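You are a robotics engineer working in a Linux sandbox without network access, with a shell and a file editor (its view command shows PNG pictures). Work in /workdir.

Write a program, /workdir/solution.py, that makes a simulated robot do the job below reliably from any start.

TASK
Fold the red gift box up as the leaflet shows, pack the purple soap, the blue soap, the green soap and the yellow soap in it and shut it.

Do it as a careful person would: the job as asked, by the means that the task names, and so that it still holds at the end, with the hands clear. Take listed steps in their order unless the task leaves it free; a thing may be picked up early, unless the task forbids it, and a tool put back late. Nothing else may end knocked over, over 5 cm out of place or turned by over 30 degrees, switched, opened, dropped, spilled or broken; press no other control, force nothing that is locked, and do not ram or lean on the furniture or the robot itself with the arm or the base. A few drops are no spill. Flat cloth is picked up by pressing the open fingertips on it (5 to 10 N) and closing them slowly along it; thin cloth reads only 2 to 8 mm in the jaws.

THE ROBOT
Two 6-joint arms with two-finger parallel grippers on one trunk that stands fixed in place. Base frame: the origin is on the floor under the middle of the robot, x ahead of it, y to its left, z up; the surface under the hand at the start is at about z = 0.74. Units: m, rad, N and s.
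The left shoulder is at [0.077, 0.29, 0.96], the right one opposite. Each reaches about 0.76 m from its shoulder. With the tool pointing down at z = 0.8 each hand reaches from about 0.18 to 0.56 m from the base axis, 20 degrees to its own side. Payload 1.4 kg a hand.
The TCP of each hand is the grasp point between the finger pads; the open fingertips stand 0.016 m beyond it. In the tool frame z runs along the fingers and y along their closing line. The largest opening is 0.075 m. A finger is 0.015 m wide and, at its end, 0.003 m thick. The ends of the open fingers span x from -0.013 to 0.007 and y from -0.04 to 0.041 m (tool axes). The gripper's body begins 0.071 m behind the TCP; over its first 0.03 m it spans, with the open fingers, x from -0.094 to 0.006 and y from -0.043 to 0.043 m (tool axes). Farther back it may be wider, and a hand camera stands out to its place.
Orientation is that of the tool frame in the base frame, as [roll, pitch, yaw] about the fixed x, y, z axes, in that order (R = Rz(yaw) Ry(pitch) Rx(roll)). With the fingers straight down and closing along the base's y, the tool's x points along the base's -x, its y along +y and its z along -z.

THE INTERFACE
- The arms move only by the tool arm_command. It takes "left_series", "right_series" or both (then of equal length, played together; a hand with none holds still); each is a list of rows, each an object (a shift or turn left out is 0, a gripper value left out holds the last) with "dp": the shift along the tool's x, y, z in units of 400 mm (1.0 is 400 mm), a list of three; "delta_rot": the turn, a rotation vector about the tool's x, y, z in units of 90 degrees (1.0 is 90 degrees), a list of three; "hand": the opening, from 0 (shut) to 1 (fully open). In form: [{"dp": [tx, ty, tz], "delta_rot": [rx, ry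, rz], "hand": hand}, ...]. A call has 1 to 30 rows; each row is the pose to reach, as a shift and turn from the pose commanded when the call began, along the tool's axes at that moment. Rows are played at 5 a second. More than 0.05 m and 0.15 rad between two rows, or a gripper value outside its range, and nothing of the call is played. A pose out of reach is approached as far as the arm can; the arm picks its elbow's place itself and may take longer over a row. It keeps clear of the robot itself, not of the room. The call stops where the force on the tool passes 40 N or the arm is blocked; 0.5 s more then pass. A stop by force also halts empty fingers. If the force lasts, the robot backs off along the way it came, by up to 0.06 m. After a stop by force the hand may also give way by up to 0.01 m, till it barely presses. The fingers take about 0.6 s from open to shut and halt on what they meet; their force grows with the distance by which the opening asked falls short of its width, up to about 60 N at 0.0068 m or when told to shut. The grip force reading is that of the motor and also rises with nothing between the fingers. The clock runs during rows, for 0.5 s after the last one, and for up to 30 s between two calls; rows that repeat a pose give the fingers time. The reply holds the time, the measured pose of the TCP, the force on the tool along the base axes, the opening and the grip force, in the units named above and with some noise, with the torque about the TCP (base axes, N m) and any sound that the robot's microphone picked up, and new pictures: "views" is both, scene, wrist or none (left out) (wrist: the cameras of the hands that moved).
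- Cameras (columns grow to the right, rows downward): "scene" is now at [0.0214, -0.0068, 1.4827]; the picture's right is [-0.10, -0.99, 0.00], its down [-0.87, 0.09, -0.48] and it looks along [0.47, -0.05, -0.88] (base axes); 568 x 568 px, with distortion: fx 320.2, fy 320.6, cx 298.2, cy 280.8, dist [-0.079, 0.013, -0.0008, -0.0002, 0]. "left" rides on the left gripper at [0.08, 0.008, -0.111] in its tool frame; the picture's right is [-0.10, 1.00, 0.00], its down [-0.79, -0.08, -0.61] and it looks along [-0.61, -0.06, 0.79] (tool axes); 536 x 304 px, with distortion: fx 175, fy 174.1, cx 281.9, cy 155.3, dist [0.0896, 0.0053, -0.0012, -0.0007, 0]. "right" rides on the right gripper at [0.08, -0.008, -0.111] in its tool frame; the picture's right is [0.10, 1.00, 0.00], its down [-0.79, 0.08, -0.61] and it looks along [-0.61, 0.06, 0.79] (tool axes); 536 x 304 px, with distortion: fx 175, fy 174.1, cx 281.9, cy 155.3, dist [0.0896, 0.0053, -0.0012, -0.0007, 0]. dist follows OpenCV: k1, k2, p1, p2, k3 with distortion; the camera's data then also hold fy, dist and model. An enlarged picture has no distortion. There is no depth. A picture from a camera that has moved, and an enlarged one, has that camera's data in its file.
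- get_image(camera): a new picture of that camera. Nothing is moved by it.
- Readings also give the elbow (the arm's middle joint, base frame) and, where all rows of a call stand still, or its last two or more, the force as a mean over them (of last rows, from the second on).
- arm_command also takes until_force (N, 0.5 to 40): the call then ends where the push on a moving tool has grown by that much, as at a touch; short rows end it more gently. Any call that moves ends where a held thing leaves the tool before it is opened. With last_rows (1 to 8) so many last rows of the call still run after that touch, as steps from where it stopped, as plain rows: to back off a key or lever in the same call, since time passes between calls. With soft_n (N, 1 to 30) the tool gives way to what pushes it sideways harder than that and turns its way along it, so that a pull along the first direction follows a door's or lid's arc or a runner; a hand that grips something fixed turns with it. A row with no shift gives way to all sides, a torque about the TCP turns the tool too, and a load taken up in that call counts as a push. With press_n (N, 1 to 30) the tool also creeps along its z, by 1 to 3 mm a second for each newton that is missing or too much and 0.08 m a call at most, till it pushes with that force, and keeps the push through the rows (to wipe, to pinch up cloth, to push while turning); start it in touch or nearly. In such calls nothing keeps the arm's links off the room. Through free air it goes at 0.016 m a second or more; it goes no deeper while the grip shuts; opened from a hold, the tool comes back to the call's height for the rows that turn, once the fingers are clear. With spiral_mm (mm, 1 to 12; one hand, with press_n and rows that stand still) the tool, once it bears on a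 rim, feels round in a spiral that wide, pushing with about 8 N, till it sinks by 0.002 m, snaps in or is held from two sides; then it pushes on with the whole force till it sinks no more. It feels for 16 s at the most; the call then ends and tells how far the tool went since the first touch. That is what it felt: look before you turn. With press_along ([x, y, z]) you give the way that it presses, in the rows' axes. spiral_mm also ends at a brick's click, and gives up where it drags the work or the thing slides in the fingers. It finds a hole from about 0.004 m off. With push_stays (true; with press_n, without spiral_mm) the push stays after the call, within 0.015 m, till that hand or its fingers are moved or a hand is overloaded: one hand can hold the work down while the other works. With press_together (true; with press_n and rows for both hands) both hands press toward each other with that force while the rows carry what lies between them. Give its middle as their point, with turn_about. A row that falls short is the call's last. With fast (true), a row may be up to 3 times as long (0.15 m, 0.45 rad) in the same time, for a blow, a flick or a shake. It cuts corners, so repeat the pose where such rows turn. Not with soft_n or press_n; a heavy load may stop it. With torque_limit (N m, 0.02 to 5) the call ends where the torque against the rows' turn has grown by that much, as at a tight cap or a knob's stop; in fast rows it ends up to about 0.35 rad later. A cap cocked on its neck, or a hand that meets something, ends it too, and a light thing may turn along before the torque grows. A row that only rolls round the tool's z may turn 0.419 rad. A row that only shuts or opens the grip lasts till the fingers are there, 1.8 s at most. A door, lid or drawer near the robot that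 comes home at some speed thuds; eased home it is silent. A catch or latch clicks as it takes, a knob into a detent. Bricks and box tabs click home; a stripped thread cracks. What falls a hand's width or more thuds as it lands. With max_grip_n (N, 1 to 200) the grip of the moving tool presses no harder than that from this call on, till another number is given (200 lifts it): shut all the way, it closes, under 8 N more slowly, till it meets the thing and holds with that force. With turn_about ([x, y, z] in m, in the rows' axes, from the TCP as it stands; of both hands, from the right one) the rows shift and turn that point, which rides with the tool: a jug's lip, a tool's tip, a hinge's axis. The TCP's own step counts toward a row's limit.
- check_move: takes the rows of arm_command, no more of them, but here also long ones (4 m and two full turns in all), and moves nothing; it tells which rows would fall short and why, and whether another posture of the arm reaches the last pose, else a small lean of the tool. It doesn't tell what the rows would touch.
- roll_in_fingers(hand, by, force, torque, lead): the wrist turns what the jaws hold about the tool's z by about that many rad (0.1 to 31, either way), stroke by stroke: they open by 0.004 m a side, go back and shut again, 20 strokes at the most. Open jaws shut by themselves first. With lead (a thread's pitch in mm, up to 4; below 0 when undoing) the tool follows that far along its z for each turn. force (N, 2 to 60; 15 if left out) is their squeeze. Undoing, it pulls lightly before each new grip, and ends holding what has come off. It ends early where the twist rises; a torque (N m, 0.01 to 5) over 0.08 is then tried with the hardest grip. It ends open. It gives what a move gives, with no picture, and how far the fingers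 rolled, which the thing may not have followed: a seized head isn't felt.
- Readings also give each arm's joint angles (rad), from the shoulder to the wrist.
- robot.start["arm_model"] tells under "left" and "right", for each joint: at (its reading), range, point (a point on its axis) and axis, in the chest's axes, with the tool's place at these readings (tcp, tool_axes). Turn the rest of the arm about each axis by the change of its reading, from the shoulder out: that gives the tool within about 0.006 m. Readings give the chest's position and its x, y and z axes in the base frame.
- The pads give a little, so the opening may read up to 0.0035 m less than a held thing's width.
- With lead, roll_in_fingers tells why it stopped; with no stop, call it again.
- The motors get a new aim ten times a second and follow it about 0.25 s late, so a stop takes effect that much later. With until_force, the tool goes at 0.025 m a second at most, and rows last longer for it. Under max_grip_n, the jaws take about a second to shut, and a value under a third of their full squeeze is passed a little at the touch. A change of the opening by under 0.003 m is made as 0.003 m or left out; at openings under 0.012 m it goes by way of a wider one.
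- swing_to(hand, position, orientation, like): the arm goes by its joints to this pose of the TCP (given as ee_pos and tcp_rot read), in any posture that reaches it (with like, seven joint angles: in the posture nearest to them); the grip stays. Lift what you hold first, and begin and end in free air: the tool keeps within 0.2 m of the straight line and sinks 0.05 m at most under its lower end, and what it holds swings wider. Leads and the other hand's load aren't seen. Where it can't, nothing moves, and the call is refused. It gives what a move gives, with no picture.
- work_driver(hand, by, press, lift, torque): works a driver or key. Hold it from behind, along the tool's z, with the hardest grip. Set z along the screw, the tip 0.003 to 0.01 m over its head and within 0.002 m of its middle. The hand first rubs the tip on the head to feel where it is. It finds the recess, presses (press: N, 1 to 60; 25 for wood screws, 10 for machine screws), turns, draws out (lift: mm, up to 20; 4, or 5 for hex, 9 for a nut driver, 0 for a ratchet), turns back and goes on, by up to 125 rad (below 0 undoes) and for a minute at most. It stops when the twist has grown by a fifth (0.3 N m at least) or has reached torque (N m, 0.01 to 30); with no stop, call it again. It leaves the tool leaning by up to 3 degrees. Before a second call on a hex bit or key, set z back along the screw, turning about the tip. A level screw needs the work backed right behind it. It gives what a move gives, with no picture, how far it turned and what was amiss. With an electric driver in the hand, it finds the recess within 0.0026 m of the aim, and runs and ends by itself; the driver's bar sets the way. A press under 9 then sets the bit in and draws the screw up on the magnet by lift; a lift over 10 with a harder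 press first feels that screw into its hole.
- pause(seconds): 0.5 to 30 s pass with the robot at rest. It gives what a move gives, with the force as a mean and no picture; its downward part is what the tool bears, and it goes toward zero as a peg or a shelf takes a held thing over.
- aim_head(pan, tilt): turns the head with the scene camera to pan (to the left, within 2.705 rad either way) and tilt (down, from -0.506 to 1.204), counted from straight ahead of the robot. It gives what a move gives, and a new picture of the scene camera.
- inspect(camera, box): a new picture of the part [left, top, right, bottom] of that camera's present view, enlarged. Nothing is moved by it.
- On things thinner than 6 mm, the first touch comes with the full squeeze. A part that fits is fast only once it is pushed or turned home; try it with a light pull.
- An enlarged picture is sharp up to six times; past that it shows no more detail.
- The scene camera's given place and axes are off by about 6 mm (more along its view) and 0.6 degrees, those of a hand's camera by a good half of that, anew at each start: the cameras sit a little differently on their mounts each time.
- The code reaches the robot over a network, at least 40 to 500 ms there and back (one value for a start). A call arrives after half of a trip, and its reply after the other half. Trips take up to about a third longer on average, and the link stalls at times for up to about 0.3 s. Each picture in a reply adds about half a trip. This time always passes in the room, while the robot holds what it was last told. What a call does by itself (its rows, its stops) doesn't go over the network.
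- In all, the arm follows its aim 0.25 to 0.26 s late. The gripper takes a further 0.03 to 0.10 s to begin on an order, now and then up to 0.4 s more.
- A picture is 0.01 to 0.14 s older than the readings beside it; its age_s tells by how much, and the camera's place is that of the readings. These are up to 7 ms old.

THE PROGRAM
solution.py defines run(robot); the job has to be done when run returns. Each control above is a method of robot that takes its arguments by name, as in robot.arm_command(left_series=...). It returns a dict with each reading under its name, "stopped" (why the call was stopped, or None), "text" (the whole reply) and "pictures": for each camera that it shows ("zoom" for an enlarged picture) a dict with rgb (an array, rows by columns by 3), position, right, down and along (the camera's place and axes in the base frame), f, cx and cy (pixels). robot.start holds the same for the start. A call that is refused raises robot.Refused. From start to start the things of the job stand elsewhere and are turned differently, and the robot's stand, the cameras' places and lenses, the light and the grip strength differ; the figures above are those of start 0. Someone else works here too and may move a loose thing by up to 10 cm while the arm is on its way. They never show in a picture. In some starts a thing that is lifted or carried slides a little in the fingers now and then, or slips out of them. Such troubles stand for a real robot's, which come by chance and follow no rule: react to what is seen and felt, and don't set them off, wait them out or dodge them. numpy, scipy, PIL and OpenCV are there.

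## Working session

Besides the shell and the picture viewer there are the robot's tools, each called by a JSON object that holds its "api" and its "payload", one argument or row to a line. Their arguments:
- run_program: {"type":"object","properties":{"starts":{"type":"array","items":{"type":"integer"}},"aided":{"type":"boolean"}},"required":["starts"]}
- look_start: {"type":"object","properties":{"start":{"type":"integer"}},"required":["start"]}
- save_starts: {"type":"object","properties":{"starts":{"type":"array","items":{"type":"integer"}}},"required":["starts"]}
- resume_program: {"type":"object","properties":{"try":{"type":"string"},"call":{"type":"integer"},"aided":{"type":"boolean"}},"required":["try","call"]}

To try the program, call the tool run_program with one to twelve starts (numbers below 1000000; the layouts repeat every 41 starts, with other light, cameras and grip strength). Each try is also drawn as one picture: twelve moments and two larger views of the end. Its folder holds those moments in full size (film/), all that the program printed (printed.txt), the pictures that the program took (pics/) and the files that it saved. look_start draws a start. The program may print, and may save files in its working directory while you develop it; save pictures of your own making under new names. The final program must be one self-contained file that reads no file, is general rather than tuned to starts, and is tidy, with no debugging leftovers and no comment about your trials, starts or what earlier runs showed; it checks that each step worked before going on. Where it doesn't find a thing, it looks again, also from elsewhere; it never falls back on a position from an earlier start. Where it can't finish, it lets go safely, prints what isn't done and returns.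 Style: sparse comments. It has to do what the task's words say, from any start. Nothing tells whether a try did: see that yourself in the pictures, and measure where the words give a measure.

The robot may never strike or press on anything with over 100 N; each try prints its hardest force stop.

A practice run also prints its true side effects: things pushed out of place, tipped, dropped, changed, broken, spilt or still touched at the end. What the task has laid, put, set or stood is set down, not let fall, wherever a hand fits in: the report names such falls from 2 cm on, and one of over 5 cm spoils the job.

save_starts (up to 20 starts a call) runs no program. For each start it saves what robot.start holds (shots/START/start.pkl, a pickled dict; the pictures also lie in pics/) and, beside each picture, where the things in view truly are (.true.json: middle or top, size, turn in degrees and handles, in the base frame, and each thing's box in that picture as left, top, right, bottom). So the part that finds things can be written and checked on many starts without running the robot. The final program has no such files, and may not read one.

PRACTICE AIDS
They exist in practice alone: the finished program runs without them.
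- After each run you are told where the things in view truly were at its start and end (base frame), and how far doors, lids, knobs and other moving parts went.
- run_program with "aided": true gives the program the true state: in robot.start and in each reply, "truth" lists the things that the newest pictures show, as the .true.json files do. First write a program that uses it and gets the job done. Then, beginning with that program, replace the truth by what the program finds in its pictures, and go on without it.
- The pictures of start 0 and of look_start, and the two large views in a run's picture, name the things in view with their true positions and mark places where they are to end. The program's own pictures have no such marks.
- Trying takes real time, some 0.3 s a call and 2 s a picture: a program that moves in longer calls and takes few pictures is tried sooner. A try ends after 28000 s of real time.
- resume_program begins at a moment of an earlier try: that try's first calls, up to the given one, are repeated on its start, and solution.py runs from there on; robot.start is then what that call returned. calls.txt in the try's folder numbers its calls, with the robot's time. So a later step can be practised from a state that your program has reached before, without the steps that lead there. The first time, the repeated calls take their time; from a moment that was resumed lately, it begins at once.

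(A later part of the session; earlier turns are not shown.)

```bash
cd /workdir; cat src/k_fold.py src/m_main.py
```

```text
class Stroke:
    """Plays one way of a path for each hand; the first hand leads. The readings tell how far its soft arm lags,
    and its force is adjusted to that."""

    def __init__(self, rig, place, *parts):
        self.rig, (self.hand, self.work, _) = rig, parts[0]
        self.helpers = [who for who, _, _ in parts[1:]]
        self.poses = {who: place @ path.poses[way] for who, path, way in parts}
        self.loads = {who: loads_at(place, path.loads[way]) for who, path, way in parts}
        self.openings = {who: path.openings for who, path, _ in parts}
        self.stops = {row for _, path, _ in parts for row in (*path.marks, *path.steered, *path.grips)}
        self.done, self.extra, self.grip = 1, np.zeros(3), 200

    def get_set(self):
        for who in self.helpers + [self.hand]:
            if not self.rig.travel(who, self.poses[who][0], self.openings[who][0]):
                raise Stopped

    def miss(self, hand=None):
        return (self.poses[hand or self.hand][self.done - 1] - self.rig.where(hand or self.hand))[:3, 3]

    def advance(self, end):
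        pushing = self.loads[self.hand].any(1)
        lasting = np.cumprod(pushing[self.done:end])[:, None]
        rows = {}
        for who in self.poses:
            poses, loads, openings = (v[who][self.done:end] for v in (self.poses, self.loads, self.openings))
            extra = self.extra * lasting * (1 if who == self.hand else -LEVEL)
            rows[who] = list(zip(self.rig.loaded(who, poses, loads[:, :3] + extra, loads[:, 3:]), openings))
        self.grip = self.work.grips.get(self.done, self.grip)
        if not self.rig.play(rows, max_grip_n=self.grip):
            raise Stopped
        self.done, self.extra = end, self.extra * lasting[-1]
        for who in self.helpers:
            if np.linalg.norm(self.miss(who)[:2]) > (0.012 if self.loads[who][end - 1, 2] else 0.03):
                raise Stopped

    def repeat(self):
        self.done -= 1
        self.advance(self.done + 1)

    def bear(self, hand):
        """Lifts or lowers a hand a little that doesn't bear down as hard as it should. Gives the excess force."""
        wanted = -self.loads[hand][self.done - 1, 2]
        excess = (self.rig.reply[hand + "_force"][2] - wanted - 2) * (wanted > 3)
        self.rig.trim[hand] += UP * (excess - np.clip(excess, -2, 2)) / 4500
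        return excess

    def steer(self, tolerance):
        end, axes = self.done, self.work.steered[self.done]
        push = self.loads[self.hand][end - 1, :3] * axes
        for attempt in range(4):
            miss = self.miss() * axes
            if not push.any() and (np.linalg.norm(miss) > 0.018 or self.rig.reply[self.hand + "_force"][2] > 22):
                raise Stopped
            if push.any():
                self.extra += 0.8 * self.rig.force_for(self.hand, self.poses[self.hand][end - 1], miss)
                self.extra *= 8 / max(8, np.linalg.norm(self.extra))
            else:
                self.rig.trim[self.hand] = np.clip(self.rig.trim[self.hand] + 0.8 * miss, -0.015, 0.015)
            lag = miss @ unit(push) if push.any() else 2 * np.linalg.norm(miss)
            if attempt == 3 and lag > 0.014:
                raise Stopped
            if attempt == 3 or lag < tolerance:
                return
            self.repeat()

    def latch(self):
        """The other hand bears down on the double wall, and the leading one then pinches its tabs into their slots."""
        rig, helper, opening, T = self.rig, self.helpers[0], self.rig.opening[self.hand], self.rig.aim(self.hand)

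        def pinch():
            for height, slide in ((0, 0), (0.004, -0.009), (0.004, -0.009)):
                if not rig.clicks:
                    high, low = shifted(T, height * UP), shifted(T, slide * UP)
                    rig.play({self.hand: [(high, opening)] * 2 + [(high, opening - 0.0038)] * 4
                              + [(low, opening - 0.0038)] * 3 + [(low, opening)] * 3 + [T]})

        for across, force in ((0, 27), (-4, 30), (4, 30), (-8, 30), (0, 32), (8, 32)):
            if not rig.clicks:
                start = shifted(self.poses[helper][self.done], across * MM * rig.box.T[:3, 1])
                press(rig, helper, start, force, meanwhile=pinch)
        self.done += 2
        rig.travel(helper, self.poses[helper][self.done])

    def play(self, last=None):
        work, last = self.work, last or len(self.work.boxes)
        while self.done < last:
            self.advance(min(stop for stop in (*self.stops, last) if stop > self.done))
            for who in self.helpers * 3:
                if self.bear(who) > -7:
                    break
                self.repeat()
            mark, miss = work.marks.get(self.done), self.miss()
            if (mark == "held" and np.linalg.norm(miss[:2]) > 0.016) or (mark == "press" and miss[2] > 0.011):
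                raise Stopped
            if mark == "table":
                self.poses[self.hand] = shifted(self.poses[self.hand], -np.clip(miss[2], -0.008, 0.008) * UP)
            if mark == "press":
                self.bear(self.hand)
            if mark == "latch":
                self.latch()
            if self.done in work.steered:
                self.steer(0.002 if mark == "deepest" else 0.008)


def perform(rig, job, hand, way, helpers_way):
    """Plays a job with both hands, unless the box has moved by the time they are ready."""
    stroke = Stroke(rig, rig.box.place, (hand, job.work, way), (OTHER[hand], job.helper, helpers_way))
    rig.clicks = 0
    try:
        stroke.get_set()
        if box_still_there(rig):
            stroke.play()
            rig.box = rig.box.but(job.after)
    except Stopped:
        rig.back_off(hand, OTHER[hand])


def press(rig, hand, start, force, shift=0 * UP, friction=0.4, meanwhile=None):
    """Shut fingertips bear down on a thing, and draw it along the table if a shift is given."""
    path, end = Path(np.zeros(1)), shifted(start, shift)

    def row(T, height=0, force=(0, 0, 0), **more):
        path.add(shifted(T, height * UP)[None], 0, None, force, **more)

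    row(start, 0.022)
    row(start, 0.012)
    row(start, 0.005, steer=EVERY_WAY)
    row(start, 0, -0.4 * force * UP, mark="press", times=2)
    for share in (0.6, 0.8):
        row(start, 0, -share * force * UP)
    row(start, 0, -force * UP, mark="press", times=2)
    down = len(path.poses)
    if shift.any():
        pull = force * (friction * unit(shift) - UP)
        for i, T in enumerate(between(start, end, 0.012)):
            row(T, 0, pull, mark="press" if i % 4 == 3 else None)
        row(end, 0, pull, mark="deepest", steer=LEVEL)
    row(end, 0, -force * UP)
    for height in (0, 0.012, 0.022):
        row(end, height)
    stroke = Stroke(rig, np.eye(4), (hand, path.stack(), 0))
    try:
        stroke.get_set()
        stroke.play(down)
        if meanwhile:
            meanwhile()
        stroke.play()
    except Stopped:
        rig.back_off(hand)


def drag_box(rig, goal):
    """Draws the empty box toward the goal by its base, without turning it."""
    shift = goal[:3, 3] - rig.box.place[:3, 3]
    spots = rig.rng.uniform(-1, 1, (800, 1)) * 0.04 * unit(shift) + rig.box.point(0, 0, 3)
    poses = resting(spots, leaning(rig.rng, len(spots), 45))
    options = []
    for hand in SIDE:
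        merit = np.minimum(*(rig.merit(hand, shifted(poses, d), 0, touching=True) for d in (0 * shift, shift)))
        value = np.where(merit > 0, np.minimum(merit, 12) - lean_of(poses) / 8, -99)
        options.append((value.max(), hand, np.argmax(value)))
    value, hand, k = max(options)
    if value < -90 or rig.inside():
        return False
    press(rig, hand, poses[k], 11, shift)
    rig.box = rig.box.but(T=shifted(rig.box.T, shift))
    return True


def ways_between(start, goal, bulge):
    """Ways for the box to slide, with the turn made evenly, earlier or later."""
    d = gap(start, goal)
    n = int(max((np.linalg.norm(d[:3]) + 2 * np.linalg.norm(bulge)) / 0.02, abs(d[5]) / 0.07)) + 4
    t = np.linspace(0, 1, n)
    return [pose(start[:3, 3] + np.outer(shift, d[:3]) + np.outer(np.sin(np.pi * t), bulge),
                 turn(np.outer(spin, d[3:])) @ start[:3, :3])
            for shift, spin in ((t, t), (t, t ** 3), (t ** 3, t), (t ** 0.4, t ** 4), (t ** 4, t ** 0.4))]


def way_for_box(room, box, goal, soaps):
    """The clearest of those ways and its clearance."""
    rim = rim_of(box.but(T=HOME))
    blocks = room.fixtures + list(soaps)

    def clearance(way):
        P = np.array([apply(T, rim) for T in way[1:]])
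        return min(0.015, distances(P, blocks).min(), distances(P, ROBOT_BLOCKS[1:]).min() - 0.015,
                   room.depth(way[1:, :3, 3]).min() - 0.065)

    ways = ways_between(box.place, goal, np.zeros(3))
    spare = list(map(clearance, ways))
    if max(spare) < 0.004 < clearance(ways[0][-2:]):
        for depth in (-0.035, 0.035, -0.07, 0.07):
            ways += ways_between(box.place, goal, depth * room.edge[:3, 0])
        spare += [min(0.008, clearance(way)) for way in ways[len(spare):]]
    return ways[np.argmax(spare)], max(spare)


def wall_grips(box):
    """Ways to take the box at HOME by an upright wall."""
    grips, likings = [], []
    flip, tilt, along = every((1, -1), TILTS, (-0.04, 0, 0.04))
    for name in ("side+", "side-", "front") if folded(box, "inner") else ("side+", "side-"):
        if 55 < box.angles[name] < 110:
            F = box.but(T=HOME).frames[name]
            R = frame(-F[:3, 0], flip[:, None] * F[:3, 1]) @ turn(tilt[:, None] * DEG * EY)
            height = 0.027 + 0.007 * np.abs(np.sin(tilt * DEG))
            grips.append(pose(apply(F, np.c_[height, along, 0 * along + 0.0034 * (name == "front")]), R))
            likings.append(-np.abs(tilt) / 15 - np.abs(along) * 20)
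    return np.concatenate(grips), np.concatenate(likings)


def tow_box(rig, goal):
    """Takes the box by a wall and slides it as far toward the goal as one hand can."""
    way = way_for_box(rig.room, rig.box, goal, rig.room.soap_blocks(rig.inside()))[0]
    grips, liking = wall_grips(rig.box)
    options = []
    for hand in SIDE:
        merit = rig.merit(hand, shifted(way[0] @ grips, 0.04 * UP), 0.03)
        for n, place in enumerate(way):
            box = rig.box.but(T=place @ HOME)
            merit = np.minimum(merit, rig.merit(hand, place @ grips, 0.025, box, False, rig.inside() if n else (), True) + 3)
            value = np.where(merit > 2, np.minimum(merit, 10) + liking + 40 * n / len(way), -99)
            options.append((value.max(), hand, np.argmax(value), n))
    value, hand, k, n = max(options)
    if value < -90 or n < 1:
        return False
    first, last = way[0] @ grips[k], way[n] @ grips[k]
    rig.travel(hand, shifted(first, 0.04 * UP), 0.025)
    if box_still_there(rig):
        rows = [shifted(first, 0.02 * UP), first, first] + [(first, 0)] * 3 + list(way[1:n + 1] @ grips[k])
        rows += [last] * 2 + [(last, 0.022)] * 3 + [shifted(last, 0.02 * UP), shifted(last, 0.045 * UP)]
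        if not rig.play({hand: rows}):
            rig.back_off(hand)
        rig.note(rig.box.but(T=way[n] @ HOME))
    rig.stand_aside(hand)
    return True


def move_box(rig, goal):
    """Tells whether a hand could move it at all."""
    lag = np.zeros(6)
    for attempt in range(4):
        aim = nudged(goal, lag)
        if not ((can_turn(rig.box) and tow_box(rig, aim)) or drag_box(rig, aim)):
            return attempt > 0
        expected = rig.box.place
        see_box(rig)
        d = gap(rig.box.place, goal)
        if np.linalg.norm(d[:2]) < 0.012 and (abs(d[5]) < 4 * DEG or not can_turn(rig.box)):
            break
        lag = np.clip(gap(rig.box.place, expected) * [1, 1, 0, 0, 0, 0.2], -0.02, 0.02) * [1, 1, 0, 0, 0, 5]
    return True


def nominal_jobs():
    box, jobs = Box(HOME), {}
    for name, make in MAKERS.items():
        while not folded(box, name):
            jobs[name] = make(box, name, np.random.default_rng(0))
            box = box.but(jobs[name].after)
    return jobs


def plan_places(rig, jobs, free_order=False):
    """Goes through the jobs in thought, as if the soaps were not there. Gives for each job the box before it
    and the points that the box and the fingers will pass."""
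    box, plan, names = rig.box, {}, list(jobs)
    while names:
        pair = [name for name in names[:1 + free_order] if name[:-1] == names[0][:-1]]
        ways = {name: best_way(rig, jobs[name], box.place, thorough=True) for name in pair}
        name, passed = next((name for name in pair if ways[name][0] >= GOOD), None), []
        if name is None:
            value, place, name = -99, None, names[0]
            for first in pair:
                if value < GOOD:
                    order = sorted(names, key=lambda name: name != first)
                    option = find_place(rig, [jobs[name] for name in order], box)
                    if option[0] > value:
                        (value, place), name = option, first
            if place is not None:
                passed += [box.but(T=T @ HOME).footprint() for T in way_for_box(rig.room, box, place, ())[0]]
                box = box.but(T=place @ HOME)
                ways[name] = best_way(rig, jobs[name], place, thorough=True)
        job, (_, hand, way, helpers_way) = jobs[name], ways[name]
        for path, k in ((job.work, way), (job.helper, helpers_way)) if hand else ():
            passed.append(hand_spheres(box.place @ path.poses[k], path.openings).reshape(-1, 3))
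        passed = np.concatenate(passed + [box.footprint()])
        plan[name], box = (box, passed[passed[:, 2] < TABLE + 0.04]), box.but(job.after)
        names.remove(name)
    return plan
ENOUGH = {"side": 80, "front ear": 68, "front": 22, "back ear": 89, "wing": 88, "flap": 52, "back": 19}
MAKERS = {name: make for make, names in STAGES for name in names}


def folded(box, name, tries=0):
    angles = box.angles
    if name == "inner":
        return angles["front"] > 80 and angles["rim"] + angles["inner"] > 150
    if name == "lid":
        return angles["back"] + angles["lid"] >= 23 - 2 * min(tries, 3)
    if name == "shut":
        return angles["back"] > 80 and angles["back"] + angles["lid"] > 173
    return angles[name] >= ENOUGH[name.rstrip("+-")] - 3 * min(tries, 3)


def make_way(rig, plan, names):
    """Moves the soaps out of the way of these jobs."""
    if names != ["shut"]:
        later = np.concatenate([plan[name][1] for name in names[:-1]])
        clear_the_table(rig, plan[names[0]][1], later, plan["shut"][0].but(T=plan["back"][0].T))


def better_place(rig, jobs, planned, least):
    """A place to which the box can slide past the soaps, and where the first of these jobs scores at least so."""
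    soaps = rig.room.soap_blocks(rig.inside())

    def better(place):
        return (place is not None and np.abs(gap(place, rig.box.place) * [1, 1, 0, 0, 0, 0.2]).max() > 0.012
                and way_for_box(rig.room, rig.box, place, soaps)[1] >= 0.003
                and best_way(rig, jobs[0], place, soaps, True)[0] >= least)

    if better(planned):
        return planned
    place = find_place(rig, jobs, rig.box, soaps)[1]
    return place if better(place) else None


def get_ready(rig, name, jobs, plan, seed):
    """Moves the box, or else the soaps, if the job can't be done well as things stand. Returns the job."""
    ahead = list(plan)[list(plan).index(name):]
    for least in (GOOD, GOOD - 2, GOOD - 3, GOOD - 6, GOOD - 9, GOOD - 13):
        job = MAKERS[name](rig.box.but(T=HOME), name, np.random.default_rng(seed))
        coming = {**{name: jobs[name] for name in ahead}, name: job}
        if name == "shut" or not in_the_way(rig, rig.box.footprint(), 0.005):
            score = best_way(rig, job, rig.box.place, rig.room.soap_blocks(rig.inside()), True)[0]
            if score >= least:
                return job
            place = better_place(rig, list(coming.values()), plan[name][0].place, max(least - 1, score + 2))
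            if place is not None and move_box(rig, place):
                continue
        plan.update(plan_places(rig, coming))
        make_way(rig, plan, ahead)
    raise Failed(f"there is no way to fold the {name}")


def fold(rig, name, jobs, plan):
    tried = []
    while not folded(rig.box, name, len(tried)):
        if len(tried) == 9:
            raise Failed(f"the {name} does not stay folded")
        job = get_ready(rig, name, jobs, plan, len(tried))
        for R in tried:
            job.work.liking -= 2 * np.exp(-((job.work.attitudes() - R) ** 2).sum((1, 2)) / 0.3)
        _, hand, way, helpers_way = best_way(rig, job, rig.box.place, rig.room.soap_blocks(rig.inside()), True)
        earlier = {name: rig.box.angles[name] for name in job.after}
        if hand:
            perform(rig, job, hand, way, helpers_way)
        look(rig, earlier)
        if folded(rig.box, "inner") or (rig.clicks and rig.box.angles["front"] > 78):
            rig.box = rig.box.but(LATCHED)
        tried.append(job.work.attitudes()[way])


def do_the_job(rig):
    survey(rig)
    look(rig)
    for hand in SIDE:
        calibrate(rig, hand)
    jobs = nominal_jobs()
    plan = plan_places(rig, jobs, True)
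    make_way(rig, plan, list(plan))
    for name in list(plan)[:-1]:
        fold(rig, name, jobs, plan)
    pack(rig)
    fold(rig, "shut", jobs, plan)


def run(robot):
    rig = Rig(robot)
    try:
        do_the_job(rig)
        print("The box is folded, packed and shut.")
    except (Failed, robot.Refused) as trouble:
        print(f"Not done: {trouble}.")
        rig.back_off(*SIDE)
```

```bash
cd /workdir; cat src/l_soap.py
```

```text
SPOTS = [(x, y) for y in (39, -26) for x in (-40, 40)]
OPEN_FOR_SOAP, SHUT_ON_SOAP, OFF_SOAP = 0.07, 0.03, 0.053


def soap_grips(alongs=(-0.026, -0.02, -0.011, 0, 0.011, 0.02, 0.026)):
    """Poses of a hand in a soap's axes; the jaws close across its width."""
    flip, tilt, along = every((0, 180), range(-56, 57, 7), alongs)
    R = turn(flip[:, None] * DEG * UP) @ turn(tilt[:, None] * DEG * EY) @ np.diag([-1.0, 1, -1])
    height = -0.005 + 0.007 * np.abs(np.sin(tilt * DEG))
    return pose(np.c_[along, 0 * along, height], R), -np.abs(tilt) / 14 - np.abs(along) * 100


def stances(T, rolls, pitches=(0,)):
    """A soap at T, also tipped a little with one edge still down."""
    roll, pitch = every(rolls, pitches) * DEG
    R = turn(roll[:, None] * EX) @ turn(pitch[:, None] * EY)
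    return T @ pose(UP * (np.abs(R[:, 2]) @ SOAP / 2 - SOAP[2] / 2)[:, None], R), -(np.abs(roll) + np.abs(pitch)) * 12


def opening_for(rig, name):
    return OFF_SOAP + 0.005 if name in rig.inside() else OPEN_FOR_SOAP


def soap_points(T):
    return apply(T, every((-0.5, -0.17, 0.17, 0.5), (-0.5, 0, 0.5), (-0.5,)).T * SOAP)


def lowest_way(rig, name, hand, postures, grip):
    """The hand's poses by way of these postures, each as low as is clear; or None."""
    arm = rig.arm[hand]
    counts = np.abs(np.diff(postures, axis=0)).max(1) / 0.1 + np.linalg.norm(np.diff(arm.at(postures)[:, :3, 3], axis=0), axis=1) / 0.025
    poses = arm.at(np.concatenate([np.linspace(a, b, int(n) + 3) for a, b, n in zip(postures, postures[1:], counts)]))
    under = np.array([soap_points(T) for T in poses @ inv(grip)])
    drop = UP * (TABLE - under[..., 2].min(1))[:, None]
    poses, under = shifted(poses, drop), under + drop[:, None]
    if rig.room.depth(under.mean(1)).min() < 0.03:
        return None
    blocks = rig.box.blocks() + rig.room.soap_blocks([name]) + rig.room.fixtures
    heights = np.full(len(poses), np.inf)
    for height in (0.015, 0.036, 0.066, 0.085):
        todo = np.flatnonzero(np.isinf(heights))
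        todo = todo[distances(under[todo] + height * UP, blocks).min(1) > 0.012 + 0.013 * (height < 0.03)] if len(todo) else todo
        if len(todo):
            heights[todo[rig.merit(hand, shifted(poses[todo], height * UP), SOAP[1], without=[name]) > 1]] = height
    if np.isinf(heights).any():
        return None
    heights = np.max([np.pad(heights, 2, "edge")[i:i + len(heights)] for i in range(5)], 0)
    return shifted(poses, heights[:, None] * UP)


def low_way(rig, name, hand, first, last, grip):
    """The lowest way from above the soap to above its goal: straight, or round what stands between."""
    a, b = rig.arm[hand].solve(np.array([first, last]))
    middle, aside = rig.arm[hand].at((a + b) / 2), np.cross(UP, unit(gap(first, last)[:3] + 1e-6))
    vias = [[]] + [[rig.arm[hand].solve(shifted(middle, d * aside))] for d in (0.06, -0.06, 0.12, -0.12, 0.19, -0.19)]
    ways = [lowest_way(rig, name, hand, np.array([a, *via, b]), grip) for via in vias]
    return min((way for way in ways if way is not None), key=lambda way: (way[:, 2, 3] - first[2, 3]).sum(), default=None)


def any_way(rig, name, hand, first, last, grip):
    """A way over the table that may rise higher."""
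    arm, room, other = rig.arm[hand], rig.room, rig.body(OTHER[hand])
    blocks = [TOP] + rig.box.blocks() + room.soap_blocks([name]) + room.fixtures

    def spare(q):
        P = np.array([soap_points(T) for T in arm.at(q) @ inv(grip)])
        return np.minimum.reduce([room.clearance(spheres(hand, q, SOAP[1]), rig.box, [other], [name]),
                                  distances(P, blocks).min(1) - 0.012, room.depth(P.mean(1)) - 0.02])

    ends = arm.solve(shifted(np.array([first, last]), 0.04 * UP))
    way = spare(ends).min() > 0 and leeway(arm.asked(ends)).min() > 0 and find_way(*ends, spare, 0.005, rig.rng)
    return np.array([arm.at(ends[0])] + poses_along(arm, way, 0.03)) if way else None


def plan_carry(rig, name, start, goals, likings):
    """The best way to take a soap to one of these poses: the hand, its poses on the way and the goal."""
    grips, liking = soap_grips()
    starts, start_liking = stances(start, (0, -11, 11))
    options = []
    for hand in SIDE:
        merit = rig.merit(hand, starts[:, None] @ grips, opening_for(rig, name), without=[name], touching=True)
        value = np.where(merit > 0, np.minimum(merit, 8) + start_liking[:, None] + liking, -99)
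        mine = []
        for g in np.argsort(-value.max(0))[:max(24, 6000 // len(goals))]:
            s = np.argmax(value[:, g])
            if value[s, g] < -90:
                break
            merit = rig.merit(hand, goals @ grips[g], OFF_SOAP, without=[name], touching=True)
            total = np.where(merit > 0, np.minimum(merit, 8) + likings + value[s, g], -99)
            mine += [(total[k], hand, g, s, k) for k in np.argsort(-total)[:2] if total[k] > -90]
        options += sorted(mine, reverse=True)[:14]
    options.sort(reverse=True)
    for find, (_, hand, g, s, k) in [(low_way, option) for option in options] + [(any_way, option) for option in options[:4]]:
        first, last = starts[s] @ grips[g], goals[k] @ grips[g]
        way = find(rig, name, hand, first, last, grips[g])
        if way is not None:
            return hand, first, way, last, goals[k]
    return None


def take(rig, name, hand, first):
    """Looks at the soap from close by, feels with open fingers what it lies on, and grips it. Gives the hand's pose."""
    rig.travel(hand, shifted(first, 0.05 * UP), opening_for(rig, name))
    offset = soap_offset(rig, name, hand)
    if offset is None:
        return None
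    first = offset @ first
    floor = shifted(first, -0.005 * UP)
    if not rig.play({hand: between(rig.aim(hand), floor, 0.013) + [rig.loaded(hand, floor, -2 * UP)] * 2}):
        return None
    first = shifted(first, np.clip((rig.where(hand) - floor)[2, 3], -0.008, 0.025) * UP)
    return first if rig.play({hand: [first] + [(first, SHUT_ON_SOAP)] * 4}) else None


def carry(rig, name, hand, first, way, last, goal):
    def holding():
        return SOAP[1] - 0.007 < rig.width(hand) < SOAP[1] + 0.008

    taken = take(rig, name, hand, first)
    done = taken is not None and holding()
    if done:
        across = between(taken, shifted(way[0], max(0, (taken - first)[2, 3]) * UP), 0.015) + list(way[1:])
        lower = between(way[-1], shifted(last, 0.001 * UP), 0.012) + [last]
        done = all(rig.play({hand: rows}) and holding() for rows in (across, lower))
    if done:
        rig.play({hand: [(last, OFF_SOAP)] * 4 + between(last, shifted(last, 0.07 * UP), 0.02)})
        rig.room.soaps[name] = level(goal, TABLE + 2 * HALF_CARD * in_tray(rig.box, goal))
    else:
        if holding():
            rig.move(hand, shifted(rig.where(hand), -0.08 * UP), step=0.008, until_force=12)
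        rig.back_off(hand)
    look(rig)


def packed(box, T):
    """Whether a soap lies flat in the tray and leaves room for the wings and the flap."""
    P = apply(inv(box.T), soap_points(T)) / MM
    return np.abs(P[:, 0]).max() < 82 and P[:, 1].min() > -64 and P[:, 1].max() < 83 and P[:, 2].max() < 8


def packing_hand(box):
    """The hand on the side away from the lid."""
    return min(SIDE, key=lambda hand: SIDE[hand] * box.T[1, 1])


def table_spots(rig, name, passed, hand):
    """Poses on the table near a hand that are clear of the other soaps and of these points."""
    room, shoulder = rig.room, np.array([0.06, 0.3 * SIDE[hand], TABLE])
    middle = apply(inv(room.edge), shoulder)[1]
    depth, along, yaw = every(np.arange(0.042, 0.42, 0.02), middle + np.arange(-0.6, 0.6, 0.02), (0, 25, -25, 90))
    P = apply(room.edge, np.c_[depth, along, 0 * depth + SOAP[2] / 2])
    x, y, _ = (P - shoulder).T
    near = (np.hypot(x, y) < np.where(yaw < 90, 0.675, 0.5)) & (P[:, 0] > 0.26) & (distances(P, room.fixtures) > 0.08)
    spots = pose(P, turn((np.arctan2(y, x) + yaw * DEG)[:, None] * UP))[near & (room.depth(P) > 0.04)]
    P = np.array([soap_points(T) for T in spots])
    clear = cKDTree(passed[:, :2]).query(P[..., :2], distance_upper_bound=0.1)[0].min(1) > 0.02
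    return spots[clear & (distances(P, room.soap_blocks([name])).min(1) > 0.027)]


def ease(rig, hand, spots, box, grips=None):
    """How well a hand could take a soap from each of these poses, were the other soaps gone."""
    grips, liking = grips or soap_grips((-0.011, 0.011))
    merit = rig.merit(hand, spots[:, None] @ grips, OPEN_FOR_SOAP, box, True, HUES, True)
    return np.where(merit > 0, np.minimum(merit, 8) + liking + 5, 0).max(1)


def set_down_at(rig, name, spots, liking):
    order = np.argsort(-liking - rig.rng.uniform(0, 1, len(liking)))
    for some in (order[:100], rig.rng.permutation(order[100:])[:150]):
        goals = np.concatenate([spots[some], spots[some] @ pose(R=turn(np.pi * UP))])
        plan = len(some) and plan_carry(rig, name, rig.room.soaps[name], goals, np.tile(liking[some], 2))
        if plan:
            carry(rig, name, *plan)
            return True
    return False


def hooks(T, way, rng):
    """Poses in which the shut fingers lie over the soap's edge, so that they can draw it this way."""
    back = -way @ T[:3, :3]
    axis = np.argmax(np.abs(back[:2]) / SOAP[:2] ** 0.5)
    edge = np.clip(back * SOAP[axis] / 2 / abs(back[axis]), 0.009 - SOAP / 2, SOAP / 2 - 0.009)
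    edge[axis] = np.sign(back[axis]) * SOAP[axis] / 2
    out = np.sign(back[axis]) * np.eye(3)[axis]
    R = leaning(rng, 6000, 68)
    R = R[(lean_of(R) > 40) & (R[:, :, 2] @ out > 0.4)]
    P = SHUT_FINGERS @ np.swapaxes(R, 1, 2)
    rows = np.arange(len(R))
    lowest = P[rows, np.argmin(P[..., 2], 1)]
    behind = (lowest @ out)[:, None] - P @ out - 0.009
    k = np.argmin(np.where(behind > 0, P[..., 2], 1), 1)
    good = (behind[rows, k] < 0.004) & (P[rows, k, 2] - lowest[:, 2] > 0.0028)
    return T @ pose(edge + UP * SOAP[2] / 2 - P[rows, k], R)[good]


def draw_nearer(rig, name):
    """Draws a soap that no hand can take hold of toward one of them."""
    T, room = rig.room.soaps[name], rig.room
    blocks = rig.box.blocks() + room.soap_blocks([name]) + room.fixtures
    options = []
    for hand, angle in itertools.product(SIDE, range(-45, 46, 15)):
        shoulder = unit([0.06 - T[0, 3], 0.3 * SIDE[hand] - T[1, 3], 0])
        way = turn(angle * DEG * UP) @ shoulder
        lengths = np.arange(0.01, 0.085, 0.01)
        P = soap_points(T) + UP * 0.003 + lengths[:, None, None] * way
        free = (distances(P, blocks).min(1) > np.minimum(lengths / 2, 0.012)) & (room.depth(P).min(1) > 0.015)
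        shift = 0.01 * np.cumprod(free).sum() * way
        if shift @ shoulder > 0.018:
            poses = hooks(T, way, rig.rng)
            merit = np.minimum(*(rig.merit(hand, shifted(poses, d), 0, without=[name]) for d in (0 * shift, shift)))
            value = np.where(merit > 0, np.minimum(merit, 6) - lean_of(poses) / 5, -99)
            gain = shift @ shoulder * 100 + 3 * (hand == packing_hand(rig.box))
            options += [(value[k] + gain, hand, poses[k], shift) for k in np.argsort(-value)[:1] if value[k] > -90]
    if not options:
        return False
    _, hand, start, shift = max(options, key=lambda option: option[0])
    press(rig, hand, start, 3, shift, 1.1)
    room.soaps[name] = shifted(T, shift)
    look(rig)
    return True


def park(rig, name, passed, box):
    """Takes a soap to a spot clear of these points, from which it can be fetched when the box stands so."""
    spots = table_spots(rig, name, passed, packing_hand(box))
    value = ease(rig, packing_hand(box), spots, box)
    spots, value = spots[value > 4], value[value > 4]
    blocked = (np.linalg.norm(spots[:, None, :2, 3] - spots[:, :2, 3], axis=-1) < 0.08).sum(1)
    return set_down_at(rig, name, spots, value - 7 * blocked / max(len(spots), 1))


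def fetch(rig, name, passed):
    """Brings a soap that is hard to reach better within reach of the packing hand."""
    hand = packing_hand(rig.box)
    now = ease(rig, hand, rig.room.soaps[name][None], rig.box)[0]
    if now > 9.5:
        return False
    spots = table_spots(rig, name, passed, hand)
    value = ease(rig, hand, spots, rig.box)
    return set_down_at(rig, name, spots[value > now + 2], value[value > now + 2]) or (now < 7 and draw_nearer(rig, name))


def loose_soaps(rig):
    names = [name for name, T in rig.room.soaps.items() if not (folded(rig.box, "back") and in_tray(rig.box, T))]
    return sorted(names, key=lambda name: rig.room.soaps[name][0, 3])


def in_the_way(rig, points, margin):
    tree = cKDTree(points[:, :2])
    return [name for name in loose_soaps(rig)
            if tree.query(soap_points(rig.room.soaps[name])[:, :2])[0].min() < margin]


def clear_the_table(rig, now, later, box):
    """Moves the soaps out of the way of what comes now, and if it can be, of all that comes later too."""
    for _ in range(14):
        far = [name for name in loose_soaps(rig) if ease(rig, packing_hand(box), rig.room.soaps[name][None], box)[0] < 3]
        if not (any(any(park(rig, name, later, box) for name in group) or any(fetch(rig, name, now) for name in group)
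                    for group in (far, in_the_way(rig, later, 0.011)))
                or any(park(rig, name, now, rig.box) for name in in_the_way(rig, now, 0.011))):
            return


def free_spots(rig, name):
    """Poses in the tray that are clear of the other soaps, with how much they are liked."""
    box, goals, likings = rig.box, [np.zeros((0, 4, 4))], [[]]
    for (x, y), flip in itertools.product(SPOTS, (0, np.pi)):
        T = pose(box.point(x, y, 3) + UP * SOAP[2] / 2, box.T[:3, :3] @ turn(flip * UP))
        if distances(soap_points(T) + 0.005 * UP, rig.room.soap_blocks([name])).min() > 0.002:
            poses, liking = stances(T, (0, -12, 12), (0, -9, 9, -18, 18))
            goals.append(poses)
            likings.append(liking)
    return np.concatenate(goals), np.concatenate(likings)


def pack_one(rig, name):
    goals, likings = free_spots(rig, name)
    plan = len(goals) and plan_carry(rig, name, rig.room.soaps[name], goals, likings)
    if plan:
        carry(rig, name, *plan)
    return bool(plan)


def hand_on(rig, name):
    """Takes a soap to a spot from which fewer moves bring it into the tray."""
    grips, liking = soap_grips((-0.011, 0.011))
    spots = np.concatenate([rig.rng.permutation(table_spots(rig, name, rig.box.footprint(), hand))[:400] for hand in SIDE])
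    spots = spots[np.linalg.norm(spots[:, :2, 3] - rig.room.soaps[name][:2, 3], axis=1) > 0.03]
    starts, ends = (np.array([rig.merit(hand, poses[:, None] @ grips, opening, None, True, [name], True) for hand in SIDE])
                    for poses, opening in ((spots, OPEN_FOR_SOAP), (free_spots(rig, name)[0], OFF_SOAP)))
    for moves in (1, 2):
        ends = ends.max(1, keepdims=True, initial=0)
        value = np.where((starts > 3) & (ends > 0.5), np.minimum(starts, 8) + np.minimum(ends, 5) + liking, 0).max((0, 2))
        if set_down_at(rig, name, spots[value > 2], value[value > 2]):
            return True
        ends = starts[:, value > 2]
    return False


def make_room(rig, names):
    """Moves the box to where one of these soaps can be put in, or else anywhere away from them."""
    room, (grips, _) = rig.room, soap_grips()
    places, cost = places_around(room, rig.box, True)
    inside, corners = inv(rig.box.place) @ free_spots(rig, names[0])[0][::4], rim_of(rig.box.but(T=HOME))
    options = []
    for k in np.argsort(cost + rig.rng.uniform(0, 1.5, len(cost))):
        box = rig.box.but(T=places[k] @ HOME)
        if (cost[k] > 0.7 and box_fits(room, corners, places[k]) > 10
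                and way_for_box(room, rig.box, places[k], room.soap_blocks(rig.inside()))[1] > 0.003):
            merit = [np.minimum(*(rig.merit(hand, poses[:, None] @ grips, OPEN_FOR_SOAP, box, True, HUES, True).max(0, initial=0)
                                  for poses in (np.array([room.soaps[name] for name in names]), places[k] @ inside)))
                     for hand in SIDE]
            options.append((min(np.max(merit), 5) - cost[k] / 2, k))
        if len(options) > 60:
            break
    if options:
        move_box(rig, places[max(options)[1]])


def pack(rig):
    """Puts the soaps in one by one. Those out of reach are brought nearer; if that doesn't help, the box is moved."""
    for to_go in range(len(HUES), 0, -1):
        for attempt in range(14):
            names = [name for name in HUES if not packed(rig.box, rig.room.soaps[name])]
            if len(names) < to_go:
                break
            names = list(np.roll(names, -(attempt // 2)))
            ways = (pack_one,) if attempt % 5 == 4 else (pack_one, hand_on, draw_nearer)
            if not any(way(rig, name) for way in ways for name in names):
                make_room(rig, names)
        else:
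            raise Failed("the soaps are not all in the box")
```

```bash
cd /workdir; cat src/j_eyes.py src/i_plan.py
```

```text
def view_of(rig, camera, picture=None):
    picture = picture or rig.call("get_image", camera=camera)["pictures"][camera]
    T = rig.arm[camera].camera(rig.arm[camera].read(rig.reply)) if camera in SIDE else camera_pose(picture) @ rig.skew
    return View(picture, T, rig.white[camera], rig.balls()).cover(*rig.room.leaflet)


def close_view(rig, P):
    """An enlarged picture of these points from the head's camera."""
    pixels = rig.scene.project(P)
    low, high = pixels.min(0), pixels.max(0)
    half = np.clip((high - low).max() / 2 + 18, 48, rig.scene.size.min() / 2)
    middle = np.clip((low + high) / 2, half, rig.scene.size - half)
    reply = rig.call("inspect", camera="scene", box=np.r_[middle - half, middle + half].astype(int).tolist())
    return view_of(rig, "scene", reply["pictures"]["zoom"])


def survey(rig):
    """Finds the blank, the table and the leaflet, and sets the head's camera right by the blank."""
    for hand in SIDE:
        for way in (rig.posture(hand)[0], -1.4):
            rig.travel(hand, rig.arm[hand].at([way, -0.45, 1.8, 1.42, np.pi / 2, 0]))
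    pan, tilt = rig.robot.start["head pan, tilt"]
    for swing in (0, 0.45, -0.45, 0.9, -0.9):
        if swing:
            rig.call("aim_head", pan=pan + swing, tilt=tilt)
        rig.scene = view_of(rig, "scene")
        match = red_in(rig.scene)
        box = fit_box(match, search_box(rig.scene, Box(HOME), np.arange(72) * 5 * DEG), {}, (8, 4, 2, 1))
        if match.misfit(match.drawings(box)) < 0.3:
            break
    else:
        raise Failed("the red gift box is not to be seen")
    view = close_view(rig, box.corners())
    rig.skew = inv(view.T) @ fit_camera(view, box, 0.008, 0.01, (4, 2, 1, 1))[0]
    rig.box, rig.scene.T, room = box, rig.scene.T @ rig.skew, rig.room
    foot = find_leaflet(rig.scene, box, room, find_table(rig.scene, box, room))
    room.leaflet = [leaflet_block(foot, 0.02)]
    # The table stands in a corner of the room; its right end may be out of sight.
    right = min(room.ends[0] - 0.05, room.ends[1] - 1.29)
    room.fixtures = [leaflet_block(foot, 0.2), (room.edge @ pose([room.deep + 0.1, 0, 0]), np.array([0.1, 2, 2])),
                     (room.edge @ pose([0, right - 0.1, 0]), np.array([2, 0.1, 2]))]


def see_box(rig, earlier=()):
    """Looks where the box is now, and how the panels stand whose earlier angles are given."""
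    known = rig.box
    for swing in (3, 9, 36, 36):
        rig.stand_aside()
        before = rig.box
        framed = np.r_[before.corners(), before.but(earlier).corners()]
        view = close_view(rig, framed)
        rig.last_look = framed, view.red + 1 - view.free
        box, misfit = find_box(view.cover(*rig.room.soap_blocks()), before, earlier)
        if misfit > 0.45:
            box = search_box(view_of(rig, "scene"), known, np.arange(-swing, swing + 1) * 5 * DEG)
            earlier = {**{name: known.angles[name] for name in ("back", "lid") if known.angles["lid"] > 3}, **dict(earlier)}
        rig.note(box)
        if misfit <= 0.45 and np.abs(gap(before.T, box.T)[:2]).max() < 0.025:
            return
    if misfit > 0.45:
        raise Failed("the box is not to be seen as it should stand")


def box_still_there(rig):
    """Whether no red shows where the last look at the box found none."""
    framed, red = rig.last_look
    new = (close_view(rig, framed).red > 0.8) & (cv2.dilate(np.float32(red), np.ones((5, 5))) < 0.3)
    return cv2.morphologyEx(np.uint8(new), cv2.MORPH_OPEN, np.ones((3, 3))).sum() < 150


def views_of_soaps(rig, missing):
    """Views that may show the missing soaps: where they were last, the whole table, and then from the hands."""
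    room = rig.room
    if room.soaps:
        yield close_view(rig, np.concatenate([block_points(T, SOAP) for T in room.soaps.values()]))
    unseen = PLAN[::8, ::8].reshape(-1, 3)
    unseen = unseen[(room.depth(unseen) > 0) & (distances(unseen, room.fixtures) > 0.02)]
    for hand in (None, "left", "right", "left", "right"):
        if hand:
            spots = np.array([room.soaps[name][:3, 3] for name in missing if name in room.soaps] or unseen)
            poses, share = looks_at(rig, hand, spots, [0.35, 0, TABLE + 0.17], [0.25, 0.5, 0.06])
            if not len(poses) or not rig.travel(hand, poses[np.argmax(share + rig.rng.uniform(0, 0.2, len(share)))], JAWS):
                continue
            yield view_of(rig, hand)
            rig.stand_aside(hand)
        view = view_of(rig, "scene")
        spots = [T[:3, 3] for T, _ in (find_soap(view, name, rig.box, room) for name in missing) if T is not None]
        if spots:
            yield close_view(rig, np.concatenate([block_points(pose(p), SOAP) for p in spots]))


def see_soaps(rig):
    missing, best = set(HUES), {}
    for count, view in enumerate(views_of_soaps(rig, missing)):
        for name in sorted(missing):
            T, misfit = find_soap(view, name, rig.box, rig.room)
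            if misfit < best.get(name, np.inf):
                rig.room.soaps[name], best[name] = T, misfit
            if best.get(name, np.inf) < 0.12 + 0.3 * count:
                missing.remove(name)
        if not missing:
            break
    if missing - set(best):
        raise Failed(f"the {min(missing - set(best))} soap is not to be seen")


def look(rig, earlier=()):
    see_box(rig, earlier)
    if not rig.inside() or rig.box.angles["back"] + rig.box.angles["lid"] < 85:
        see_soaps(rig)


def soap_offset(rig, name, hand):
    """The small move that takes the soap from where it was seen to where the hand's camera has it; or None."""
    T, view = rig.room.soaps[name], view_of(rig, hand)
    if view.at(view.toward(T[:3, 3], rig.box).free, block_points(T, SOAP / 2, 4)[None]).mean() < 0.4:
        return np.eye(4)
    seen, misfit = find_soap(view, name, rig.box, rig.room, T[:3, 3])
    if seen is None or np.linalg.norm(gap(T, seen)[:2]) > 0.022:
        return None
    # The picture doesn't tell how far off the hand is along the line of sight.
    d, sight = gap(T, seen), unit(T[:3, 3] - view.T[:3, 3])
    shift = d[:3] - (d[:3] @ sight) * sight
    return shifted(slid(T, [0, 0, wrap(d[5], np.pi)]), shift) @ inv(T) if misfit < 0.12 else np.eye(4)


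def looks_at(rig, hand, P, middle, spread):
    """Free poses of a hand over the table, and the share of these points that its camera takes in from each."""
    arm, view = rig.arm[hand], view_of(rig, hand)
    poses = pose(middle + rig.rng.uniform(-1, 1, (2500, 3)) * spread, leaning(rig.rng, 2500, 50))
    poses = poses[rig.merit(hand, poses, JAWS) > 20]
    pixels = np.array([view.project(P, T @ arm.mount) for T in poses]).reshape(len(poses), len(P), 2)
    return poses, (view.inside(pixels) & ~((pixels[..., 1] > 130) & (np.abs(pixels[..., 0] - 280) < 140))).mean(1)


def viewpoints(rig, hand, count):
    """Postures as unlike each other as can be from which the hand's camera sees much of the blank."""
    poses, share = looks_at(rig, hand, rim_of(rig.box), rig.box.point(0, 0, 120), [0.16, 0.2, 0.05])
    poses = poses[share > min(0.45, 0.7 * share.max())]
    Q = rig.arm[hand].solve(poses)
    chosen = [np.argmin(np.abs(Q - rig.posture(hand)).max(1))]
    while len(chosen) < count:
        chosen.append(np.argmax(np.linalg.norm((Q[:, None] - Q[chosen]) * [2, 2, 1, 1, 1, 0.6], axis=-1).min(1)))
    tour = chosen[:1]
    while len(tour) < len(set(chosen)):
        tour.append(min(set(chosen) - set(tour), key=lambda k: np.abs(Q[k] - Q[tour[-1]]).max()))
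    return poses[tour]


def calibrate(rig, hand):
    """Learns an arm's errors from how its camera sees the blank."""
    arm = rig.arm[hand]
    for attempt in range(3):
        arm.views, arm.errors = [], 0 * arm.errors
        for T in viewpoints(rig, hand, 10):
            rig.travel(hand, T, JAWS)
            view = view_of(rig, hand).cover(*rig.room.soap_blocks())
            seen, doubt = fit_camera(view, rig.box, 0.015, 0.06, (16, 16, 8, 8, 4, 2))
            if doubt < 0.002:
                arm.learn(arm.read(rig.reply), seen)
        rig.stand_aside(hand)
        if not box_still_there(rig):
            look(rig)
        elif len(arm.views) > 4:
            return
    raise Failed(f"the {hand} hand's camera does not show the blank well")
AMPLE, GOOD = 15, 5
BULK = np.r_[N_FINGERS - 4, N_FINGERS + np.array([1, 7, 9, 10]), N_HAND + np.array([0, 2, 4, 6])]


def loads_at(place, loads):
    return np.concatenate([loads[..., :3] @ place[:3, :3].T, loads[..., 3:] @ place[:3, :3].T], -1)


def in_reach(rig, hand, path, place, steps):
    """The ways of a path that the hand can reach: their numbers, merits, postures and postures to ask for."""
    arm = rig.arm[hand]
    poses = place @ path.poses[:, steps]
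    q = arm.solve(poses)
    off_edge = np.where(poses[..., 2, 3] < TABLE + 0.012, rig.room.depth(poses[..., :3, 3]) / MM - 8, 99)
    merit = np.minimum(path.spare, np.minimum(leeway(arm.asked(q)), off_edge).min(1))
    ways = np.flatnonzero(merit > 0)
    q = q[ways]
    asked = q + give(hand, q, loads_at(place, path.loads[ways][:, steps]))
    strain = np.linalg.norm((arm.at(asked) - poses[ways])[..., :3, 3], axis=-1)
    # A tightly folded arm reads its force badly.
    unfolded = np.where(path.loads[ways][:, steps, 2] < -10, (2.7 - q[..., 2]) * 25, 99)
    ease = np.minimum.reduce([leeway(arm.asked(asked)), (0.095 - strain) * 500, unfolded])
    return ways, np.minimum(merit[ways], ease.min(1)), q, asked


def in_the_clear(rig, hand, path, place, steps, most, soaps, moving=()):
    """The best of those ways, rated also for what the arm might run into, with their spheres."""
    ways, merit, q, asked = in_reach(rig, hand, path, place, steps)
    wrist = links(hand, q)[0] @ np.r_[WRIST, 1]
    near = np.minimum(distances(wrist[..., :3], rig.room.fixtures + ROBOT_BLOCKS).min(1) / MM - 40, merit)
    best = np.argsort(-np.minimum(near, AMPLE) - 0.3 * path.liking[ways])[:most]
    best = best[near[best] > 0]
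    ways, merit = ways[best], merit[best]
    true, asked = (spheres(hand, p[best], path.openings[steps]) for p in (q, asked))
    spare = np.minimum.reduce([rig.room.off_fixtures(true), off_itself(true), off_itself(asked) + 0.003])
    if soaps:
        spare = np.minimum(spare, 2 * off_things(true, soaps, False))
    for i, step in enumerate(steps):
        arm = true[:, i, N_HAND:] - place[:3, 3]
        blocks = [TOP] + path.boxes[step].blocks(moving)
        spare[:, i] = np.minimum(spare[:, i], (distances(arm @ place[:3, :3], blocks) - LINK_RADII - 0.008).min(-1))
    merit = np.minimum(merit, spare.min(1) / MM)
    return tuple(v[merit > 0] for v in (ways, merit, true, asked))


def box_fits(room, corners, place):
    """Millimetres between the box and the fixtures, or by which it is safely on the table."""
    clear = distances(apply(place, corners), room.fixtures + ROBOT_BLOCKS[1:]).min() / MM
    return min(clear, room.depth(place[:3, 3]) / MM - 75)


def best_pair(liking, merit, arms, i, j, rounds):
    """Of the pairs of ways i and j, the best once the room between the arms is counted in."""
    (true_a, asked_a), (true_b, asked_b) = arms
    merit = np.minimum(merit, apart(asked_a[:, :, BULK][i], RADII[BULK], asked_b[:, :, BULK][j], RADII[BULK]).min(1) / MM - 11)
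    order = np.argsort(-(merit + liking))
    order, best = order[merit[order] > 0], (-9, 0)
    for k in np.array_split(order[:20 * rounds], rounds):
        if not len(k) or merit[k[0]] + liking[k[0]] < best[0] + 1:
            break
        for P, Q, margin in ((true_a, true_b, 8), (asked_a, asked_b, 5)):
            merit[k] = np.minimum(merit[k], apart(P[i[k]], RADII, Q[j[k]], RADII).min(1) / MM - margin)
        best = max(best, max(zip(np.where(merit[k] > 0, merit[k] + liking[k], -9), k)))
    return best


def best_way(rig, job, place, soaps=(), thorough=False):
    """Score, working hand, and the numbers of its way and of the helper's."""
    best = (-9, None, 0, 0)
    limit = min(AMPLE, box_fits(rig.room, job.corners, place))
    steps = np.union1d(spaced(len(job.work.boxes), 24), job.keys) if thorough else job.keys
    care = 3 if thorough else 1
    for hand in SIDE if limit > 0 else ():
        a, merit_a, *arm_a = in_the_clear(rig, hand, job.work, place, steps, 30 * care, soaps, job.moving)
        if not len(a) or (np.minimum(merit_a, limit) + job.work.liking[a]).max() < best[0]:
            continue
        b, merit_b, *arm_b = in_the_clear(rig, OTHER[hand], job.helper, place, steps, 80 * care, soaps)
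        i, j = np.nonzero(np.abs(job.work.line[a, None] - job.helper.line[b]) < 0.025)
        liking = job.work.liking[a[i]] + job.helper.liking[b[j]]
        merit = np.minimum(np.minimum(merit_a[i], merit_b[j]), limit)
        keep = np.argsort(-(merit + liking))[:900 * care]
        i, j = i[keep], j[keep]
        score, k = best_pair(liking[keep], merit[keep], (arm_a, arm_b), i, j, 4 * care ** 2)
        if score > best[0]:
            best = (score, hand, a[i[k]], b[j[k]])
    return best


def places_around(room, box, turnable):
    """Places for the box on a grid over the table, and what it costs to get there."""
    start = apply(inv(room.edge), box.T[:3, 3])
    square = np.arctan2(-room.edge[1, 0], -room.edge[0, 0])
    yaws = square + np.r_[-135, -112, -90, np.arange(-45, 46, 11.25)] * DEG if turnable else [box.yaw]
    depth, along, yaw = every(np.arange(0.095, 0.31, 0.025), start[1] + np.arange(-8, 9) * 0.045, yaws)
    places = pose(apply(room.edge, np.c_[depth, along, 0 * depth]) * [1, 1, 0], turn(yaw[:, None] * UP))
    cost = np.hypot(depth - start[0], along - start[1]) / 0.06 + np.abs(wrap(yaw - box.yaw)) / 0.5
    cost += 15 * turnable * (np.abs(wrap(yaw - square)) > 1)
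    near = np.linalg.norm(places[:, :2, 3] - [0.25, 0], axis=1) < 0.48
    return places[near], cost[near]


def find_place(rig, jobs, box, soaps=()):
    """The value of the place that suits the next job and as many as can be of those after it, and that place."""
    places, cost = places_around(rig.room, box, can_turn(box))
    value = np.full(len(places), -99.0)
    for k in np.argsort(cost):
        if cost[k] > 10 + 3 * min(len(jobs) - 1, 3) - value.max():
            break
        if way_for_box(rig.room, box, places[k], soaps)[1] < 0.003:
            continue
        score = best_way(rig, jobs[0], places[k], soaps)[0]
        value[k] = min(score, 10) - cost[k] - 20 * (score < 0)
        for job in jobs[1:4] if score > 4 and value[k] + 9 > value.max() else ():
            if best_way(rig, job, places[k], soaps)[0] < GOOD + 1:
                break
            value[k] += 3
    best = (-99, None)
    for k in np.argsort(-value)[:12]:
        if value[k] < max(best[0], -25):
            break
        quick, sure = (min(best_way(rig, jobs[0], places[k], soaps, thorough)[0], 10) for thorough in (False, True))
        if sure > 0 and value[k] + sure - quick > best[0]:
            best = (value[k] + sure - quick, places[k])
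    return best


def can_turn(box):
    return any(55 < box.angles[name] < 110 for name in ("side+", "side-"))
```

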